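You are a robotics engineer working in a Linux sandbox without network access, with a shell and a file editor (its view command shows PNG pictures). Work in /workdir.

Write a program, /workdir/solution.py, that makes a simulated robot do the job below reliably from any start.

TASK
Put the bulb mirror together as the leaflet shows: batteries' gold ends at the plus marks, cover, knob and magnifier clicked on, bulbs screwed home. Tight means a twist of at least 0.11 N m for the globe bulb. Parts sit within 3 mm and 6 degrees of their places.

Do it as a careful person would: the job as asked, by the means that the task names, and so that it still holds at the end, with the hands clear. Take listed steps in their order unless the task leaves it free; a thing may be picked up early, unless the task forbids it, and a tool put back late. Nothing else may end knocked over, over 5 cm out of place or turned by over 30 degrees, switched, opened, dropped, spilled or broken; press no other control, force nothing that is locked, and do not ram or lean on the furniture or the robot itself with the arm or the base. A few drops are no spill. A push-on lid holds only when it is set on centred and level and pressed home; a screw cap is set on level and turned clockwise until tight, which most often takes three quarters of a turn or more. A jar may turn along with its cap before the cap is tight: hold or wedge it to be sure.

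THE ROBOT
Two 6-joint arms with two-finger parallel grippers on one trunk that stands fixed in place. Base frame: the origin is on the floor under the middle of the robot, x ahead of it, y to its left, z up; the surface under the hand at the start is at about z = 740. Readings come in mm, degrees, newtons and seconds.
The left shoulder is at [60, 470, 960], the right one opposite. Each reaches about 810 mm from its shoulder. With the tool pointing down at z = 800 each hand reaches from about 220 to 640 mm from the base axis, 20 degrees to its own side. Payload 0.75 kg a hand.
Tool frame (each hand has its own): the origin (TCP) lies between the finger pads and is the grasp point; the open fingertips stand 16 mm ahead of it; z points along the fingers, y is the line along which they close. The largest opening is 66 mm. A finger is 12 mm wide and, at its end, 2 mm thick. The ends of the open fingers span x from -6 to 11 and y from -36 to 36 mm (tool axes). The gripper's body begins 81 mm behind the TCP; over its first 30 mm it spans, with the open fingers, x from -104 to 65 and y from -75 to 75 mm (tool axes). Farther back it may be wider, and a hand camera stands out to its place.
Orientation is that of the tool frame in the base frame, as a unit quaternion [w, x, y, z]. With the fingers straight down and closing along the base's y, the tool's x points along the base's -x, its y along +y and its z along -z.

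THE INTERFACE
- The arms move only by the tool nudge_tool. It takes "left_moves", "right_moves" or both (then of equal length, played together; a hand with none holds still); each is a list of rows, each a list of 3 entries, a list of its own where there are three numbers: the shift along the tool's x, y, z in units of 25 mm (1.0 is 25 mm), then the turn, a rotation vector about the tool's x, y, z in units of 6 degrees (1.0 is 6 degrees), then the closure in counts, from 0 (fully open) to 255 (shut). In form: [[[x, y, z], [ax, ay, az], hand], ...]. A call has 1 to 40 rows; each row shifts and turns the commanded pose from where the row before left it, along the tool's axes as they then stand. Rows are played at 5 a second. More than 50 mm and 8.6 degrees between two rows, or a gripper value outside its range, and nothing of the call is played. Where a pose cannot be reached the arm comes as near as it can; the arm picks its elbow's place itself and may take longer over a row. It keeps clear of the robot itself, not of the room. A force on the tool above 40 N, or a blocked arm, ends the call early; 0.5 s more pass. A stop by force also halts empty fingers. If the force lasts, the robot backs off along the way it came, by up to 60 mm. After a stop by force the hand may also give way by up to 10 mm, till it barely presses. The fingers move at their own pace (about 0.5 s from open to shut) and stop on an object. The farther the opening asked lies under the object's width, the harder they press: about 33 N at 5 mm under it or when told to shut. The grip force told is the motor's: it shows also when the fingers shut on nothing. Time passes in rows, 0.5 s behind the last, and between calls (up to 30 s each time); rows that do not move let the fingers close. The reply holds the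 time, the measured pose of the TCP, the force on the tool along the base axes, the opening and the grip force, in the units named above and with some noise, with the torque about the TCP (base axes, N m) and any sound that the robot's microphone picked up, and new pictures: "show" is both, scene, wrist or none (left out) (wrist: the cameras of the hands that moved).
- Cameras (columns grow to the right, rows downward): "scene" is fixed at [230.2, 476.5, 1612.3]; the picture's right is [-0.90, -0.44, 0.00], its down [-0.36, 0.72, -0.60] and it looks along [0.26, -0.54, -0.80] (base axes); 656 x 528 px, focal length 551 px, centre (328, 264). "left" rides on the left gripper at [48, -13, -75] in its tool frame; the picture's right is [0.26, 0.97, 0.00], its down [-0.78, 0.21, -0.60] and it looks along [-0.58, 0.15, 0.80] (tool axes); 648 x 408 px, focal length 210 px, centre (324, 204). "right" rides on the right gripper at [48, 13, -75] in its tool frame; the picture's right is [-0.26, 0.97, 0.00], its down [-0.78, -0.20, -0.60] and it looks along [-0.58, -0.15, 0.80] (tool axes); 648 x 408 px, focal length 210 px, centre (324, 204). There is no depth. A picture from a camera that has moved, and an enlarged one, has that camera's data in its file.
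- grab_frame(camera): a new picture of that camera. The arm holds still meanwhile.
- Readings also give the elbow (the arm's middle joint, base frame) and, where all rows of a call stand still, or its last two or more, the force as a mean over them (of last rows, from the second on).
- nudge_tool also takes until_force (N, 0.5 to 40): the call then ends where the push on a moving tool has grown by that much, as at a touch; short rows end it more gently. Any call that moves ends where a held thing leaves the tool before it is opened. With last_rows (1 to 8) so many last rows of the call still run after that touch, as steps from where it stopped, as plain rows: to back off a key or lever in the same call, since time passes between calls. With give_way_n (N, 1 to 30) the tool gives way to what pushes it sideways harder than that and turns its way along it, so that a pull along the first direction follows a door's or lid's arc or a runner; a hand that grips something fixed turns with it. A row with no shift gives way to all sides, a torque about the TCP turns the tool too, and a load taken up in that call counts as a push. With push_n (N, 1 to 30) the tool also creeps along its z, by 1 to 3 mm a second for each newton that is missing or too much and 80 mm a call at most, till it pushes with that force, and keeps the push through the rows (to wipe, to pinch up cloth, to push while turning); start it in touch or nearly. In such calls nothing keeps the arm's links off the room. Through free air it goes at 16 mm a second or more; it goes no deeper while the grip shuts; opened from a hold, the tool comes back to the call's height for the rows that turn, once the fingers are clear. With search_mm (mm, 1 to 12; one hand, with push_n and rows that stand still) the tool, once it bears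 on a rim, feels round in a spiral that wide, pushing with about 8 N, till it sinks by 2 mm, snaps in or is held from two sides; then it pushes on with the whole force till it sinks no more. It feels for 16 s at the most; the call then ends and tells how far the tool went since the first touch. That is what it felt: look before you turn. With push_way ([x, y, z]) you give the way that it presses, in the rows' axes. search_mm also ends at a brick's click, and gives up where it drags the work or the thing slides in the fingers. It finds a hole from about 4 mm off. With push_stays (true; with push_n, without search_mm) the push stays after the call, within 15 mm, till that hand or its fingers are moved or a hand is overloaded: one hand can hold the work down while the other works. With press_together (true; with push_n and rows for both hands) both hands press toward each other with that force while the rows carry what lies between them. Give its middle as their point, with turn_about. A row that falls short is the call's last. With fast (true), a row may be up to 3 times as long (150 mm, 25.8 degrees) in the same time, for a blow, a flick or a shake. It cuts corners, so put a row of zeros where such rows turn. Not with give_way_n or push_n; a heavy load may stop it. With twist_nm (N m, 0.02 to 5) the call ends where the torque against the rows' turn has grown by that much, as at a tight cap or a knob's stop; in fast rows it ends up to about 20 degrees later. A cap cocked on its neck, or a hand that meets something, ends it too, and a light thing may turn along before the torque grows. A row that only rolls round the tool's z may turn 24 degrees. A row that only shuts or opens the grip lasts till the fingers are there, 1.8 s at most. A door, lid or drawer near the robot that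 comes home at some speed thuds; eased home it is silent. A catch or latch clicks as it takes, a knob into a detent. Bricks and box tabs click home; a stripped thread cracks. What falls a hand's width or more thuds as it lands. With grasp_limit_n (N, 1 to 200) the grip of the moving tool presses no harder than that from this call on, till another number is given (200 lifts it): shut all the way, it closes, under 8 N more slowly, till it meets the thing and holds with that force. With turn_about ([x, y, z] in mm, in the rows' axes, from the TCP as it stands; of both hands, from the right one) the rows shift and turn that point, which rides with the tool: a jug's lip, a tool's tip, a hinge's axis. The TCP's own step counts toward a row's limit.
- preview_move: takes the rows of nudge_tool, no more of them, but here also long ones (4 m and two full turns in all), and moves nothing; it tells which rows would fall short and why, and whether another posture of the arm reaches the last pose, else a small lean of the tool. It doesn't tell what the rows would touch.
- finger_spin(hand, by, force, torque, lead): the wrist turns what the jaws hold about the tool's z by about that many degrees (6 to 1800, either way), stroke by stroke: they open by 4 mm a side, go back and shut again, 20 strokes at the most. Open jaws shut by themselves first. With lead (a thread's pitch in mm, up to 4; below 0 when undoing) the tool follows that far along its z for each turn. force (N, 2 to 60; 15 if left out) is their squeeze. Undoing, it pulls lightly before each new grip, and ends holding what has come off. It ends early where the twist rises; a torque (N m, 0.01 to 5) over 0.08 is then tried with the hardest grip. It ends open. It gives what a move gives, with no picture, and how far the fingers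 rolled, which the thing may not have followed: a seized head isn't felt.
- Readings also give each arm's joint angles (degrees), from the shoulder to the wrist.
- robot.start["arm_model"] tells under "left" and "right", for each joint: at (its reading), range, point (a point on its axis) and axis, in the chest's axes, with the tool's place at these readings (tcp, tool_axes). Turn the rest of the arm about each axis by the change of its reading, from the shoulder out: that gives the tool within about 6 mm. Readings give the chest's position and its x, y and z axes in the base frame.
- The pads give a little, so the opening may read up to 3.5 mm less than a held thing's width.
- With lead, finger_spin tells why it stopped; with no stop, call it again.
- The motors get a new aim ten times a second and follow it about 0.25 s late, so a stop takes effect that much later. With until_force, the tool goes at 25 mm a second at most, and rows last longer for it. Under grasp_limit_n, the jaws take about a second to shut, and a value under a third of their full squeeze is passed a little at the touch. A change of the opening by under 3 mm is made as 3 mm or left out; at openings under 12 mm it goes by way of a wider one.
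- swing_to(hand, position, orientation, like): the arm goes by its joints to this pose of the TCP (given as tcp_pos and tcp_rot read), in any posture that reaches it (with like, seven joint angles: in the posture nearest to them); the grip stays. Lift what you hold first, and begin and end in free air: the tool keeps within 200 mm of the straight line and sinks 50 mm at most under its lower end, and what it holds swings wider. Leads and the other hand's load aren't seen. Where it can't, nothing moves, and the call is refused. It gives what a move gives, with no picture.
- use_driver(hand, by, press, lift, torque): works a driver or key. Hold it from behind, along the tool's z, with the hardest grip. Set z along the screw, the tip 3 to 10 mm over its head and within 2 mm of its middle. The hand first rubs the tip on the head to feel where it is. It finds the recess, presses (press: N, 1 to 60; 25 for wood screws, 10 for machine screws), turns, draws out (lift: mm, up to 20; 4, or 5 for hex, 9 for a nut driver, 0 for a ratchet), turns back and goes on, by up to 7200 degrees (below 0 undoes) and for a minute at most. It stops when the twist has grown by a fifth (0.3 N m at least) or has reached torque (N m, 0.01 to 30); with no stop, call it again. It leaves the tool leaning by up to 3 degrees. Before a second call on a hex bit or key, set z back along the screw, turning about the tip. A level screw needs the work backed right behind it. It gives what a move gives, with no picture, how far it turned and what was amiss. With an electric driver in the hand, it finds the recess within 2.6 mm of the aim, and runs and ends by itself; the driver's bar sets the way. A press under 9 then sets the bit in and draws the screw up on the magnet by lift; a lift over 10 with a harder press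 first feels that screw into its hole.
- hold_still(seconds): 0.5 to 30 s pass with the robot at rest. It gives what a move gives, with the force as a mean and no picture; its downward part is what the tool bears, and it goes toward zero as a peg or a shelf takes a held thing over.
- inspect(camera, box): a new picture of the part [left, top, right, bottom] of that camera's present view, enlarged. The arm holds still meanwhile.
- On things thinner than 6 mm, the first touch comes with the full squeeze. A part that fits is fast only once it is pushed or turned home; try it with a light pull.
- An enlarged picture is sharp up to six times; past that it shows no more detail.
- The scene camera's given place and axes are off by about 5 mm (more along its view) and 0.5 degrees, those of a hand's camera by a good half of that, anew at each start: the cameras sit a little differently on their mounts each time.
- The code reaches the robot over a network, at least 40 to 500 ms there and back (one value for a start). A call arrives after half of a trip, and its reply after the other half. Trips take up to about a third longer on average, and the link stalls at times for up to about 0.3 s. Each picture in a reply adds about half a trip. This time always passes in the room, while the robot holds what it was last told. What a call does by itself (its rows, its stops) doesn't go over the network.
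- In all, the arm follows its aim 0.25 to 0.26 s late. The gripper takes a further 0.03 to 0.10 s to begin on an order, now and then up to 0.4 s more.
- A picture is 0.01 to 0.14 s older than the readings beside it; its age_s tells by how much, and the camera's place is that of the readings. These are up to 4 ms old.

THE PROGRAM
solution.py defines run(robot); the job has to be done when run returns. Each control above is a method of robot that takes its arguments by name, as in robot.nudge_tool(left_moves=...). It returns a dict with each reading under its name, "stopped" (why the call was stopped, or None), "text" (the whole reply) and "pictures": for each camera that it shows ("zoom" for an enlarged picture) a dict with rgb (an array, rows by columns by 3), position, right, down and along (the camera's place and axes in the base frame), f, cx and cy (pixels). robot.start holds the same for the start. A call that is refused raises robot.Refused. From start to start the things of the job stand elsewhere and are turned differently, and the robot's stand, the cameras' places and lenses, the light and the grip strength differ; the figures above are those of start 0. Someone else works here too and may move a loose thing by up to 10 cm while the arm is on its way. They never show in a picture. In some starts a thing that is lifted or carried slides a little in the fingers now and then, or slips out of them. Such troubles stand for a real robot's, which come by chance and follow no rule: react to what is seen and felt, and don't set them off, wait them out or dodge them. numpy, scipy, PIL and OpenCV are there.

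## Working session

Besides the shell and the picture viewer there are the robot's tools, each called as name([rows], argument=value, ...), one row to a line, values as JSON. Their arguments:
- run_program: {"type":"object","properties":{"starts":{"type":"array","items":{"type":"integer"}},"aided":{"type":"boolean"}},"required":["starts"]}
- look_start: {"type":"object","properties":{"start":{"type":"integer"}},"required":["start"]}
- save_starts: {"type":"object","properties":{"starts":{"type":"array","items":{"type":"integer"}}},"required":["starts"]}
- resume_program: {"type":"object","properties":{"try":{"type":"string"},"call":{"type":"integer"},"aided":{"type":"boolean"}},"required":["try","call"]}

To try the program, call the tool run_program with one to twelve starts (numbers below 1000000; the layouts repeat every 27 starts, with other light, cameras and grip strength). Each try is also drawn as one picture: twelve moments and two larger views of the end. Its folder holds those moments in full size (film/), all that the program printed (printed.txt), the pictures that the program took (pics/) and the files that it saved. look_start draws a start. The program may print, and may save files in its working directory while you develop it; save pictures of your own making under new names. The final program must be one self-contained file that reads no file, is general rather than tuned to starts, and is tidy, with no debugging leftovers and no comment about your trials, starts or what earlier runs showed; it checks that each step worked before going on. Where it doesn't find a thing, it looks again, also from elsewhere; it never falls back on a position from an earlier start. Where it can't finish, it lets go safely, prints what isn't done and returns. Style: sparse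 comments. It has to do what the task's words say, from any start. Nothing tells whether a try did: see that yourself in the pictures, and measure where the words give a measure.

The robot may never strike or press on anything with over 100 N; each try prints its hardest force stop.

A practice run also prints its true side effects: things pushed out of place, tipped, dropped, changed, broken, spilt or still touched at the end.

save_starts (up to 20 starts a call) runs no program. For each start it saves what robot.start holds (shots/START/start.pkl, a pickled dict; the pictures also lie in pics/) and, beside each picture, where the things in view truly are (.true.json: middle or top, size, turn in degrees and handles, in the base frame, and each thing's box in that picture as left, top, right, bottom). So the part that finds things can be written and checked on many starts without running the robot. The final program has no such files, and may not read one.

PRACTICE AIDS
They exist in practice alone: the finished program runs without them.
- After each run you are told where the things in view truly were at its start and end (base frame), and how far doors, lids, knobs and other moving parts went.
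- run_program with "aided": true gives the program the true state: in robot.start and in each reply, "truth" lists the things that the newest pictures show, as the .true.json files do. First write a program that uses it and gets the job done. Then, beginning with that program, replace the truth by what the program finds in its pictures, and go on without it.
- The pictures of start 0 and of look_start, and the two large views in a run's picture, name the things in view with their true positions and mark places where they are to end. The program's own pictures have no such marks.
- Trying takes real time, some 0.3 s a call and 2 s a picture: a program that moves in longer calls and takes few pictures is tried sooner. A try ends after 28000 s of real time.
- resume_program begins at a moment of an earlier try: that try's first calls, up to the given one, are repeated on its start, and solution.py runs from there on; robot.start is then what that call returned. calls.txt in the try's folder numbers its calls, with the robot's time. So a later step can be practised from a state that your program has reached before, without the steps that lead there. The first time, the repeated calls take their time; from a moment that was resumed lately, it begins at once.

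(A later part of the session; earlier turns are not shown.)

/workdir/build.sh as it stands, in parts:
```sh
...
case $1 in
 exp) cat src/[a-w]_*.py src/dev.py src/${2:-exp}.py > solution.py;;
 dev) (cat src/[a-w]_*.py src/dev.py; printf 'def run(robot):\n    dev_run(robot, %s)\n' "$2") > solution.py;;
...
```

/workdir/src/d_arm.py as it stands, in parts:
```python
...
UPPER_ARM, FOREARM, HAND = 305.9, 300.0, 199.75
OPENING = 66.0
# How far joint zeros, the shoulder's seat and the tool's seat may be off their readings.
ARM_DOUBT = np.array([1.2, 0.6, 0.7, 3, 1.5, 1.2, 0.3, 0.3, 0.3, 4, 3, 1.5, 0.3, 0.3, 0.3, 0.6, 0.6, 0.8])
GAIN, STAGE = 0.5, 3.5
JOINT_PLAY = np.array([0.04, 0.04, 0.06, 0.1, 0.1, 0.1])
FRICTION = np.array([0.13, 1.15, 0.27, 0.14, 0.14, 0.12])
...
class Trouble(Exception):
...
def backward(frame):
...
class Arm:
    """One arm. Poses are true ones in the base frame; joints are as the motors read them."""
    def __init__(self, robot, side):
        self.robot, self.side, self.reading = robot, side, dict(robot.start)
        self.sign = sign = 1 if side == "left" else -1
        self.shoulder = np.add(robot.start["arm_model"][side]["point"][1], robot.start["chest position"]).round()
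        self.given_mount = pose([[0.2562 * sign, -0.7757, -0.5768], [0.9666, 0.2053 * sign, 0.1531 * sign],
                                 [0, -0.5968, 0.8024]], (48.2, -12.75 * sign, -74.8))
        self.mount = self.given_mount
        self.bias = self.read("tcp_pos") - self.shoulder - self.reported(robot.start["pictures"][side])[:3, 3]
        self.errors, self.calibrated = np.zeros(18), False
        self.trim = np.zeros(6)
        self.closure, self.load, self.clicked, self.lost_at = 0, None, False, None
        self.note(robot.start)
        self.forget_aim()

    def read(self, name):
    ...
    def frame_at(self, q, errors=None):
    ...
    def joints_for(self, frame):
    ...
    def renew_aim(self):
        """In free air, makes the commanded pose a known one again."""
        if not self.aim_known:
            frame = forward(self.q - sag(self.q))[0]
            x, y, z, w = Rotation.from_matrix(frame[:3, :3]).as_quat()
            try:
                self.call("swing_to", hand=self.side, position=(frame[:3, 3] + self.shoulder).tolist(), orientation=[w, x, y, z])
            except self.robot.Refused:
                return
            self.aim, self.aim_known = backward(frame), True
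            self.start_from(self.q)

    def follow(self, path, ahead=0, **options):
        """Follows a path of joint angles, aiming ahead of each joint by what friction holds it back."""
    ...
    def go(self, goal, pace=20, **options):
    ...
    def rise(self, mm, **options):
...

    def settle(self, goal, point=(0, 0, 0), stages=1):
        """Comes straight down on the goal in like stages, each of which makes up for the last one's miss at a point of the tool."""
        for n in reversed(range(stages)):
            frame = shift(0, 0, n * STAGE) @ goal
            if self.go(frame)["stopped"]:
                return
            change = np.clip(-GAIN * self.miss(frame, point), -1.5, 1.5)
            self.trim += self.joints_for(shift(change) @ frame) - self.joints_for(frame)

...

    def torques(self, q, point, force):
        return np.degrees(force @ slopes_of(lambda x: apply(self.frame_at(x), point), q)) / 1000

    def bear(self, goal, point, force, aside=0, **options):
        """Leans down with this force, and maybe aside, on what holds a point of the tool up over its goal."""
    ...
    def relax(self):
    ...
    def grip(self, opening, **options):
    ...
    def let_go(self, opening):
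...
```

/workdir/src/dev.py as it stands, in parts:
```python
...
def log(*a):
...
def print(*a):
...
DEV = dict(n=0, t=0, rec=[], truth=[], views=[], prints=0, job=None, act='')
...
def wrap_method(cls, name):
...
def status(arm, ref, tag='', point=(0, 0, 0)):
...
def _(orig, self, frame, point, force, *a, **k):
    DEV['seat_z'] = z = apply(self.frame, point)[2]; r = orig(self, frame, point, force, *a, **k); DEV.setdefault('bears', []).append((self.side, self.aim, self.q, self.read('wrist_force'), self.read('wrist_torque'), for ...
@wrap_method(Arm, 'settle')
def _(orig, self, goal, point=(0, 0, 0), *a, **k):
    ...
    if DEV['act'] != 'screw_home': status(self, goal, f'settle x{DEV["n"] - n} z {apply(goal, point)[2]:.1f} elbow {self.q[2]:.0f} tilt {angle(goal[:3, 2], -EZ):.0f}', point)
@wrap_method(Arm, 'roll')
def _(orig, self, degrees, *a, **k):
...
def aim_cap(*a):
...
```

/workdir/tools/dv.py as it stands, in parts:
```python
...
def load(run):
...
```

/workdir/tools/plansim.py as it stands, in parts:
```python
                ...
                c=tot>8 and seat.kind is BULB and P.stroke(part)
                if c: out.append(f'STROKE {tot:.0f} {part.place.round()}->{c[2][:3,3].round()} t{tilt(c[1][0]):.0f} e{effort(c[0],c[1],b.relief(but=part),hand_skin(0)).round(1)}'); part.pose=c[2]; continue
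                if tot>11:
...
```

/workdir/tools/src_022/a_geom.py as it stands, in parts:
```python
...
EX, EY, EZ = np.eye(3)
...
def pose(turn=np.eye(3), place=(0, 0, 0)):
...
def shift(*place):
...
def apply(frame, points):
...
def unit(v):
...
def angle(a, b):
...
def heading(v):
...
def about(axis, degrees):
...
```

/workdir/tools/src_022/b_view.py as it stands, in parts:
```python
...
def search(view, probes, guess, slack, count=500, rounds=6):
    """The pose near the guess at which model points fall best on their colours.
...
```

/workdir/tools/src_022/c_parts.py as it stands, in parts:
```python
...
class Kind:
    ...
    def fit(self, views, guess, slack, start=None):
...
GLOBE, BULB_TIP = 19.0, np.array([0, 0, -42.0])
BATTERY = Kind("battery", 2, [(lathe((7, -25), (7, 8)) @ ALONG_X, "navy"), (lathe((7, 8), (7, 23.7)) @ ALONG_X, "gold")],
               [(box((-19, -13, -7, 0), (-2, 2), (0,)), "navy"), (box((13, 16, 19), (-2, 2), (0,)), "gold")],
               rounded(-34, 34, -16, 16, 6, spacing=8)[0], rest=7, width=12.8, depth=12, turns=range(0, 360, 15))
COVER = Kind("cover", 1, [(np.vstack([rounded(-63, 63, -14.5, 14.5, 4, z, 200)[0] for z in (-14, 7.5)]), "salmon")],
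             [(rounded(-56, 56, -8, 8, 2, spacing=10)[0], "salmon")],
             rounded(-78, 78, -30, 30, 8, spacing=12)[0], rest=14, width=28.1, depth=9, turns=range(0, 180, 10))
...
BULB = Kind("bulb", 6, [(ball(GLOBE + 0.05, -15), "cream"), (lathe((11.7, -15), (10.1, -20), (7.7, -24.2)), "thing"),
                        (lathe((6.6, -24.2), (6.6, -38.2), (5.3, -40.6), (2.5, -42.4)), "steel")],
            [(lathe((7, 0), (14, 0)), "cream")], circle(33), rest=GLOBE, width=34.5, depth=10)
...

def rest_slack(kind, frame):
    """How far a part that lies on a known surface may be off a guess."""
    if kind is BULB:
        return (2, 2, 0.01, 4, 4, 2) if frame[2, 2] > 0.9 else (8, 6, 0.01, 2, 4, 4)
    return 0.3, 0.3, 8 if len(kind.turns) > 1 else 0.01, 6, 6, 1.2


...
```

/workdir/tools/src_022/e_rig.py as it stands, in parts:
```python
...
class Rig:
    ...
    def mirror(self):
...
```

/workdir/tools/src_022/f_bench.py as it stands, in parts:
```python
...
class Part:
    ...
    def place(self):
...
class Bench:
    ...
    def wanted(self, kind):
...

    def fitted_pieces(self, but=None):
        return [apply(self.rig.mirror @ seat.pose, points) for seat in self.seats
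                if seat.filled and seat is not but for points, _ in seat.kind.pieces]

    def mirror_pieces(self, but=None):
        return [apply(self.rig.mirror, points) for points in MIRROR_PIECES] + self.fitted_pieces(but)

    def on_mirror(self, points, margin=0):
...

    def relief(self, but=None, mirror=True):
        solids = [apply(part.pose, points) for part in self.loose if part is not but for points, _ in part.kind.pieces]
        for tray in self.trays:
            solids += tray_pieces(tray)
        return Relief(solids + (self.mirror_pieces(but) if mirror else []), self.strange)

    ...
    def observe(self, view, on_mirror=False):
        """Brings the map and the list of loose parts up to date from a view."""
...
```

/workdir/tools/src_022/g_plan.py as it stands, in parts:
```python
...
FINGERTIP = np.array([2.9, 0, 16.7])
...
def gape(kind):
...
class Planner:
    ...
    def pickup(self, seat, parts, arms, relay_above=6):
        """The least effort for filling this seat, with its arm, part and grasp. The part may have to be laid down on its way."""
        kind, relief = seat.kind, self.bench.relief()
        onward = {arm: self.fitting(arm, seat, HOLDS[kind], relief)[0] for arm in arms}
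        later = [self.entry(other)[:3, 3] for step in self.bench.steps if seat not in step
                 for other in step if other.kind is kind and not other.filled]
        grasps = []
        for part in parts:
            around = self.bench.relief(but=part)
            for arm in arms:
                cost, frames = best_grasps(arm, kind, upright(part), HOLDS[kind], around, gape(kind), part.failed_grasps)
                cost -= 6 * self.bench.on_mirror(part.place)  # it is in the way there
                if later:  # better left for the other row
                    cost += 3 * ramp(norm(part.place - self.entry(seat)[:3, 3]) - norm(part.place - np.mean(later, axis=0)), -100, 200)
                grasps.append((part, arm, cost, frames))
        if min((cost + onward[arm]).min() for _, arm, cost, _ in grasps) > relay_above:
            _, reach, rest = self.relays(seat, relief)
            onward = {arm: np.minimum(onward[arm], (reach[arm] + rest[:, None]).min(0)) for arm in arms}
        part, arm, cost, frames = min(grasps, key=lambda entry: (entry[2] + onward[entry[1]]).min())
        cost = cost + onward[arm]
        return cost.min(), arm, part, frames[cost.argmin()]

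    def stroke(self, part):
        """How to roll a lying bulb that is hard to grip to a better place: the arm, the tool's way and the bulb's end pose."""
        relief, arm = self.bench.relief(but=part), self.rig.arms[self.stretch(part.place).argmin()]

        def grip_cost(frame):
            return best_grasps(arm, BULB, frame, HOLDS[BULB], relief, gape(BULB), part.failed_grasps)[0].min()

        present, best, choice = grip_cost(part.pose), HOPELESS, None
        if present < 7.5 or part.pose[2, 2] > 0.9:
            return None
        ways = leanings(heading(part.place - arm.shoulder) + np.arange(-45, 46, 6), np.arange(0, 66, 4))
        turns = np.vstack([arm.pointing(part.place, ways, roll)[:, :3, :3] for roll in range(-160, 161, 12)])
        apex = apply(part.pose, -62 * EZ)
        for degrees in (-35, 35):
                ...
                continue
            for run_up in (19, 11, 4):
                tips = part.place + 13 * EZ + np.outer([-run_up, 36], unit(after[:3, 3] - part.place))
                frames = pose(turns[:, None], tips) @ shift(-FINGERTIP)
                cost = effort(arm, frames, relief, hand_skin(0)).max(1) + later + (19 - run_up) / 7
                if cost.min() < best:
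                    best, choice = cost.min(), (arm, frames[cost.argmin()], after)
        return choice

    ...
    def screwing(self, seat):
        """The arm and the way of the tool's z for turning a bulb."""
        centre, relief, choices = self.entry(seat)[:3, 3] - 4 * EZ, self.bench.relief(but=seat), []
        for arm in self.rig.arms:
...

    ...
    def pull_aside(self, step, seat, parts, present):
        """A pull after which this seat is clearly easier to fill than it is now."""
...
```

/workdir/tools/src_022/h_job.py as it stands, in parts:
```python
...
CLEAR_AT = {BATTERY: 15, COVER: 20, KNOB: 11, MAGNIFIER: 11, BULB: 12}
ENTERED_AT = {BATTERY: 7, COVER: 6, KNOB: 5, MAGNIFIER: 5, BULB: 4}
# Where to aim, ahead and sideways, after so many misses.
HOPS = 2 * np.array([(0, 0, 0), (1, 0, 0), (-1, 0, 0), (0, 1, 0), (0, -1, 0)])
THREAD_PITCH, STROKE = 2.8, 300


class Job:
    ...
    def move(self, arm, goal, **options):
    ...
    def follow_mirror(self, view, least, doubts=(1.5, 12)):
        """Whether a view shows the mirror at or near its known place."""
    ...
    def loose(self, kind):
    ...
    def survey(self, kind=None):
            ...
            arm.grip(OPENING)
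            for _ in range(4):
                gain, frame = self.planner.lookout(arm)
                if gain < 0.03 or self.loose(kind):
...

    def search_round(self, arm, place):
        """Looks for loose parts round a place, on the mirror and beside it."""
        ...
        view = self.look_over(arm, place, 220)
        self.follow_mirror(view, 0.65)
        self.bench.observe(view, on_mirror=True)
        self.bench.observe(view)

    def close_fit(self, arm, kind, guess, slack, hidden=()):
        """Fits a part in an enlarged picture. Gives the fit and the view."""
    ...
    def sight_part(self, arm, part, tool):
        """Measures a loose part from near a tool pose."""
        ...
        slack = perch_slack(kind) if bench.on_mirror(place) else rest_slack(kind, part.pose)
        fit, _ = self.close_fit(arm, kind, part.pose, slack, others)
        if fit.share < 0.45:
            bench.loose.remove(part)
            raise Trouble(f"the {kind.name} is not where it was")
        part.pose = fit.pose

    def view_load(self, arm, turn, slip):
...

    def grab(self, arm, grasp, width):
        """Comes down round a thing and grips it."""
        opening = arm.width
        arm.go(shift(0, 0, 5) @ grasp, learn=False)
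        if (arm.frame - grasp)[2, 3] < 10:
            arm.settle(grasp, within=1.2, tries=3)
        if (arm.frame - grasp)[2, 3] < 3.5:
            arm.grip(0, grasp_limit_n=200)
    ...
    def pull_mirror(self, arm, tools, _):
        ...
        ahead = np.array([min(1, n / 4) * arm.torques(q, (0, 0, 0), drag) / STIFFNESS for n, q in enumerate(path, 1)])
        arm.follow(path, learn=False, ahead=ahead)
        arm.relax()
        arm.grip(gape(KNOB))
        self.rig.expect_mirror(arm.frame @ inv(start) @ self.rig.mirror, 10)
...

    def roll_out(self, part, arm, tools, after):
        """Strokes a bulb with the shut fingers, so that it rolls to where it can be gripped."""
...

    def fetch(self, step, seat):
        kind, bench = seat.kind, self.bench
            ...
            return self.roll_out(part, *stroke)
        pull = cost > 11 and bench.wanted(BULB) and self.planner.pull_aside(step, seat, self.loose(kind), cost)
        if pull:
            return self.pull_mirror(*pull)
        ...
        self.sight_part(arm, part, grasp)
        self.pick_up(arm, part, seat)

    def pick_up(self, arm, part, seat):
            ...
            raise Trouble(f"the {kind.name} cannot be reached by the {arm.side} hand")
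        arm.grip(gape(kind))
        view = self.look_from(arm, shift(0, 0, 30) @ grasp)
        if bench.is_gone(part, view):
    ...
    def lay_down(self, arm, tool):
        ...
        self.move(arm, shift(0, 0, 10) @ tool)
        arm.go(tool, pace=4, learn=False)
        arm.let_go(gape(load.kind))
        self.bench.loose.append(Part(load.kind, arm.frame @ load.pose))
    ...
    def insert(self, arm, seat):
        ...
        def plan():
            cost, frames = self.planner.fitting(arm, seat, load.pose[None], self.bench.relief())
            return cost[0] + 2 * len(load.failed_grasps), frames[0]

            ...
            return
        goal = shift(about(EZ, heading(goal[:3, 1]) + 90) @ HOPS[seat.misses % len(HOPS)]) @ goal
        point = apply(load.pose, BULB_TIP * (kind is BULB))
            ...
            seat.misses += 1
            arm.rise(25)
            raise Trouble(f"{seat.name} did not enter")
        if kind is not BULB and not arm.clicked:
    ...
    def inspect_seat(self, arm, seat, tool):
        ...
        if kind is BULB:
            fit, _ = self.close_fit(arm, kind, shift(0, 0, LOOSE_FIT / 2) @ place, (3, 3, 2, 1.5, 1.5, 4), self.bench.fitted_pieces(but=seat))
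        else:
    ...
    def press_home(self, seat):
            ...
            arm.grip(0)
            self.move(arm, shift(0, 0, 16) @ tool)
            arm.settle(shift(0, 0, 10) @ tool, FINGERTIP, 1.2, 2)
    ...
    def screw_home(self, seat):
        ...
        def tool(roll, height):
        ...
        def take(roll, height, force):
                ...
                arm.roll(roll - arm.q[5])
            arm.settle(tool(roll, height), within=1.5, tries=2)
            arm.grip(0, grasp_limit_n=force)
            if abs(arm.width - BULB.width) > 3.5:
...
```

```bash
cd /workdir && python - <<'EOF'
def edit(path):
    global s,cur
    cur=path; s=open(path).read()
def rep(a,b):
    global s
    assert s.count(a)==1,(s.count(a),a)
    s=s.replace(a,b)
def cut(a,b,new):
    global s
    i=s.index(a); j=s.index(b,i); s=s[:i]+new+s[j:]
def save(): open(cur,'w').write(s)

edit('src/d_arm.py')
cut("    def settle(self","    def torques(self",'''    def descend(self, goal, point=(0, 0, 0), aiming=True):
        """Comes straight down in like stages, till the goal or a touch. Gives the sideways miss at a point of the tool.

        While it is aiming, each stage makes up for the last one's miss.
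        """
        top = (self.frame_at(self.wish) - goal)[2, 3]
        for height in np.linspace(top, 0, max(round(top / STAGE), 1) + 1)[1:]:
            frame = shift(0, 0, height) @ goal
            stopped = self.go(frame)["stopped"]
            miss = self.miss(frame, point)
            if stopped or miss[2] > (6 if aiming else 3):
                break
            if aiming:
                self.trim += self.joints_for(shift(np.clip(-miss / 2, -1.5, 1.5)) @ frame) - self.joints_for(frame)
        return norm(miss[:2])

''')
rep("GAIN, STAGE = 0.5, 3.5\n","")
rep("OPENING = 66.0\n","OPENING, STAGE = 66.0, 3.5\n")
rep('''        self.trim = np.zeros(6)
        reply = self.follow(path, **options)''','''        self.trim *= 0.7
        reply = self.follow(path, **options)''')
rep('''            self.aim, self.aim_known = backward(frame), True
''','''            self.aim, self.aim_known, self.trim = backward(frame), True, np.zeros(6)
''')
save()

edit('src/c_parts.py')
rep('''def rest_slack(kind, frame):''','''def find_cap(view, frame):
    """Turns a lying bulb round if its cap shows clearly better on another side."""
    def turned(degrees):
        return pose(about(EZ, degrees) @ frame[:3, :3], frame[:3, 3])

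    frames, scores = zip(*[aim_cap(view, turned(degrees)) for degrees in range(0, 360, 30)])
    if max(scores) < max(scores[0] + 0.4, 1.4):
        return frame
    return turned(heading(frames[np.argmax(scores)][:3, 2]) - heading(frame[:3, 2]))


def rest_slack(kind, frame):''')
save()

edit('src/f_bench.py')
rep("def fitted_pieces(self, but=None):","def fitted_pieces(self, but=()):")
rep("if seat.filled and seat is not but for","if seat.filled and seat not in but for")
rep("def mirror_pieces(self, but=None):","def mirror_pieces(self, but=()):")
rep("def relief(self, but=None, mirror=True):","def relief(self, but=(), mirror=True):")
rep("if part is not but for points","if part not in but for points")
save()

edit('src/g_plan.py')
rep('''        kind, relief = seat.kind, self.bench.relief()
        onward =''','''        kind, relief = seat.kind, self.bench.relief(but=[part for part in parts if self.bench.on_mirror(part.place)])
        onward =''')
s=s.replace("relief(but=part)","relief(but=[part])").replace("relief(but=seat)","relief(but=[seat])")
rep('''            for run_up in (19, 11, 4):
                tips = part.place + 13 * EZ + np.outer([-run_up, 36], unit(after[:3, 3] - part.place))
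''','''            for run_up, height in ((19, 10), (14, 13), (11, 15), (8, 16)):
                tips = part.place + np.outer([-run_up, run_up + 3], unit(after[:3, 3] - part.place)) + np.outer([height, 16], EZ)
''')
rep("+ later + (19 - run_up) / 7","+ later + (19 - run_up) / 3")
rep('''"""How to roll a lying bulb that is hard to grip to a better place: the arm, the tool's way and the bulb's end pose."""''','''"""The arm, and the tool's first and last pose, for rolling a bulb that is hard to grip toward a better place."""''')
rep("(arm, frames[cost.argmin()], after)","(arm, frames[cost.argmin()])")
save()

edit('src/h_job.py')
cut("# Where to aim, ahead","THREAD_PITCH",'''# Where to aim, ahead and sideways, after so many misses.
HOPS = 1.7 * np.array([(0, 0, 0), (0, 0, 0), (1, 0, 0), (-1, 0, 0), (0, 1, 0), (0, -1, 0)])
# Pushes along the mirror that slide a battery's nub off its terminal, or the cover off the holder's base.
SHOVES = {BATTERY: [-EX], COVER: [EX, -EX, EY, -EY]}
''')
rep('''        self.follow_mirror(view, 0.65)
        self.bench.observe(view, on_mirror=True)
''','''        if self.bench.on_mirror(place, 100):
            self.follow_mirror(view, 0.65)
            self.bench.observe(view, on_mirror=True)
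''')
rep('''        fit, _ = self.close_fit(arm, kind, part.pose, slack, others)
        if fit.share < 0.45:
            bench.loose.remove(part)
            raise Trouble(f"the {kind.name} is not where it was")
        part.pose = fit.pose
''','''        fit, view = self.close_fit(arm, kind, part.pose, slack, others)
        if fit.share < 0.38:
            bench.loose.remove(part)
            raise Trouble(f"the {kind.name} is not where it was")
        part.pose = find_cap(view, fit.pose) if kind is BULB and fit.pose[2, 2] < 0.9 else fit.pose
''')
rep('''    def grab(self, arm, grasp, width):''','''    def come_down(self, arm, goal, point, clear):
        """Takes exact aim over the goal, and goes down from the clear height till the tool is held up."""
        for _ in range(3):
            self.move(arm, shift(0, 0, clear + 4 * STAGE) @ goal)
            if arm.descend(shift(0, 0, clear) @ goal, point) < 1.1:
                break
        arm.clicked = False
        arm.descend(goal, point, aiming=False)

    def grab(self, arm, grasp, width):''')
rep('''        arm.go(shift(0, 0, 5) @ grasp, learn=False)
        if (arm.frame - grasp)[2, 3] < 10:
            arm.settle(grasp, within=1.2, tries=3)
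''','''        arm.go(shift(0, 0, 4 * STAGE) @ grasp)
        arm.descend(grasp)
''')
rep("arm.follow(path, learn=False, ahead=ahead)","arm.follow(path, ahead)")
cut("    def roll_out(","    def fetch(",'''    def roll_out(self, part, arm, tools):
        """Strokes a bulb with the shut fingers, so that it rolls toward a place where it can be gripped."""
        before = part.pose
        self.sight_part(arm, part, tools[0])
        if angle(before[:3, 2], part.pose[:3, 2]) > 15:
            raise Trouble("the bulb lies otherwise than it seemed")
        tools = shift(part.place - before[:3, 3]) @ tools
        arm.grip(0)
        self.come_down(arm, tools[0], FINGERTIP, 10)
        arm.go(tools[1], pace=3, rest=2)
        arm.rise(30)
        self.bench.loose.remove(part)
        self.search_round(arm, part.place)

''')
rep('''        pull = cost > 11 and bench.wanted(BULB) and self.planner.pull_aside(step, seat, self.loose(kind), cost)
''','''        hindered = cost > 11 and not bench.on_mirror(part.place) and bench.wanted(BULB)
        pull = hindered and self.planner.pull_aside(step, seat, self.loose(kind), cost)
''')
cut("        self.pick_up(arm, part, seat)\n","        arm.grip(gape(kind))\n",'''        true_cost, _, _, grasp = self.planner.pickup(seat, [part], [arm])
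        part.failed_grasps.append(grasp)
        if true_cost > max(cost, 6) + 5:
            raise Trouble(f"the {kind.name} lies otherwise than it seemed")
        self.pick_up(arm, part, grasp)

    def pick_up(self, arm, part, grasp):
        kind, bench = part.kind, self.bench
''')
rep("        arm.go(tool, pace=4, learn=False)\n        arm.let_go","        arm.descend(tool, aiming=False)\n        arm.let_go")
rep("cost[0] + 2 * len(load.failed_grasps)","cost[0] + len(load.failed_grasps)")
cut("        goal = shift(about(EZ, heading(goal","        arm.relax()\n        arm.let_go(kind.width + 10)",'''        shoves = [self.rig.mirror[:3, :3] @ way for way in SHOVES.get(kind, [])]
        bias = sum(shoves, np.zeros(3))
        goal = shift(about(EZ, heading(goal[:3, 1]) + 90) @ HOPS[seat.misses % len(HOPS)] - 0.6 * bias) @ goal
        point = apply(load.pose, BULB_TIP * (kind is BULB))

        def held_up():
            return arm.miss(goal, point)[2] > ENTERED_AT[kind] and not arm.clicked

        self.come_down(arm, goal, point, CLEAR_AT[kind])
        arm.bear(goal, point, 2 if kind is BULB else 5)
        for way in shoves:
            if not arm.clicked:
                arm.bear(goal, point, 5, 4.5 * way)
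        if held_up():
            arm.bear(goal, point, 4 if kind is BULB else 9)
        if held_up():
            load.failed_grasps.append(goal)
            seat.misses += 1
            arm.rise(25)
            raise Trouble(f"{seat.name} did not enter")
        if kind is not BULB and not arm.clicked:
            arm.bear(goal, point, 13, 5 * bias)
''')
rep("self.bench.fitted_pieces(but=seat)","self.bench.fitted_pieces(but=[seat])")
cut('''            self.move(arm, shift(0, 0, 16) @ tool)''',"            arm.rise(25)\n            seat.clicked, seat.presses",'''            self.come_down(arm, tool, FINGERTIP, 8)
            for force in (10, 16, 21, 25, 29, 33):
                if arm.clicked or arm.bear(tool, FINGERTIP, force, rest=1)["stopped"] or norm(arm.read("wrist_force")) > 33:
                    break
''')
rep('''            arm.settle(tool(roll, height), within=1.5, tries=2)
''','''            if arm.descend(tool(roll, height)) > 1.5:
                arm.descend(tool(roll, height))
''')
save()

edit('src/dev.py')
cut("@wrap_method(Arm, 'settle')","@wrap_method(Arm, 'roll')",'''@wrap_method(Arm, 'descend')
def _(orig, self, goal, point=(0, 0, 0), *a, **k):
    n = DEV['n']; r = orig(self, goal, point, *a, **k)
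    if DEV['act'] != 'screw_home': status(self, goal, f'{"settle" if k.get("aiming", True) else "lower"} x{DEV["n"] - n} z {apply(goal, point)[2]:.1f} elbow {self.q[2]:.0f} tilt {angle(goal[:3, 2], -EZ):.0f}', point)
    return r
''')
cut("    DEV['seat_z'] = z","@wrap_method(Arm, 'descend')",'''    z = self.miss(frame, point)[2]; r = orig(self, frame, point, force, *a, **k); status(self, frame, f'bear{force}{"s" if a and norm(a[0]) else ""} from {z:.1f}', point); return r
''')
save()
EOF
cat > tools/ins.py <<'EOF'
import sys,re,glob
rows=[]
for d in sorted(glob.glob(f'/workdir/runs/{sys.argv[1]}_start*'),key=lambda d:int(d.split('start')[-1])):
    cur=None; s=d.split('start')[-1]; act=''
    for l in open(d+'/log.txt'):
        m=re.match(r'\[(\d+) (\d+)\] (.*)',l)
        if not m: continue
        n,t,x=m.groups()
        if re.match('[A-Z_]{4,}',x) and not x.startswith('PRINT'):
            act=x.split()[0]
            if act=='INSERT':
                kind=[k for k in ('battery','cover','knob','magnifier','bulb') if k in x][0]; cur=dict(kind=kind,s=f'{s}/{n}{x[7].upper()}',o=[]); rows.append(cur)
            elif act=='PRESS_HOME' and cur: cur['o'].append('|P')
            elif act in('FETCH',): cur=None
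            continue
        if not cur or act not in('INSERT','PRESS_HOME'): continue
        if m:=re.search(r'(settle|lower) x(\d+) z \S+ elbow (\d+) tilt (\d+) off \[(\S+) (\S+) (\S+?) ?\]',x):
            if act=='INSERT': cur['o'].append((f'e{m[3]}t{m[4]} m' if m[1]=='settle' else 'l')+f'{(float(m[5])**2+float(m[6])**2)**.5:.1f}'+(f'@{m[7]}' if m[1]=='lower' else ''))
        elif m:=re.search(r'bear(\d+s?) from (\S+) off \[(\S+) (\S+) (\S+?) ?\]',x):
            cur['o'].append(f'{m[1]}:{m[5]}' if act=='INSERT' else m[1])
        elif 'snap' in x: cur['o'].append('SNAP')
        elif x.startswith('PRINT'): cur['o'].append('!'+x[6:].replace('; trying again','')[-14:])
        elif 'text' in x and 'stopped' in x: cur['o'].append('stop')
        elif 'text' in x: cur['o'].append('"'+x[18:60]+'"')
only=sys.argv[-1]=='bad'
for kind in sys.argv[2:len(sys.argv)-only]:
    R=[r for r in rows if r['kind']==kind and len(r['o'])>1]; print(kind,len(R))
    for r in R:
        if not only or any(o[0] in '!"' or o=='stop' for o in r['o']): print(' ',r['s'],' '.join(r['o'])[:150])
EOF
sed -i "s/c\[2\]\[:3,3\].round()}/(c[1][1]-c[1][0])[:3,3].round()}/; s/part.pose=c\[2\]; continue/part.pose=shift((c[1][1]-c[1][0])[:3,3]*[.5,.5,0])@part.pose; continue/; s/but=part/but=[part]/g; s/for _ in range(4):\n                parts/for _ in range(9):/" tools/plansim.py; python - <<'EOF'
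s=open('/workdir/tools/plansim.py').read()
s=s.replace("            for _ in range(4):\n                parts","            for _ in range(9):\n                parts")
open('/workdir/tools/plansim.py','w').write(s)
EOF
./build.sh dev '' && (timeout 550 python tools/plansim.py 1 | grep -o "STROKE.*" | cut -c1-700 & timeout 550 python tools/plansim.py 16 | cut -c1-700; wait)
```

```text
start 16 edge 300 M [ 501. -134.  177.] | PULL r t0 -> [416. -96. 176.] d=9.6 | PULL r t21 -> [405. -89. 180.] d=3.8 | baL 0/2 t20 | baL 0/1 t15 | coL 1/2 t28 | knR 0/0 t4 | maR 0/0 t0 | buR 0/0 t28 sr14 | buR 1/3 t47 sr8 | buR 2/2 t33 sr4 | buL 2/1 t32 sr0 | [relay bulb l 0.7/3.0 [550.  72.]->[417. 475.]] | buL 1/1 t36 sr6 | STROKE 13 [725. 313. 759.]->[-40.  -7.   6.] t44 e[2.8 1.1] | [relay bulb l 5.5/3.3 [705. 310.]->[413. 383.]] | buL 1/1 t44 sr4 10s
STROKE 99 [765. 325. 759.]->[-12. -15.   0.] t52 e[5.1 3.5] | STROKE 99 [758. 318. 759.]->[-20. -24.   3.] t52 e[4.9 2.8] | STROKE 17 [749. 306. 759.]->[-26. -32.   6.] t56 e[4.  2.3] | ASIDE 14 r -> [ 413. -114.  -84.] | [relay bulb l 4.2/8.7 [736. 290.]->[366.  81.]] | buR 2/3 t52 sr4 37s
```

```bash
cd /workdir
rm -f runs/020_start{3,4,8}/dev.pkl
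```

```text
(no output)
```

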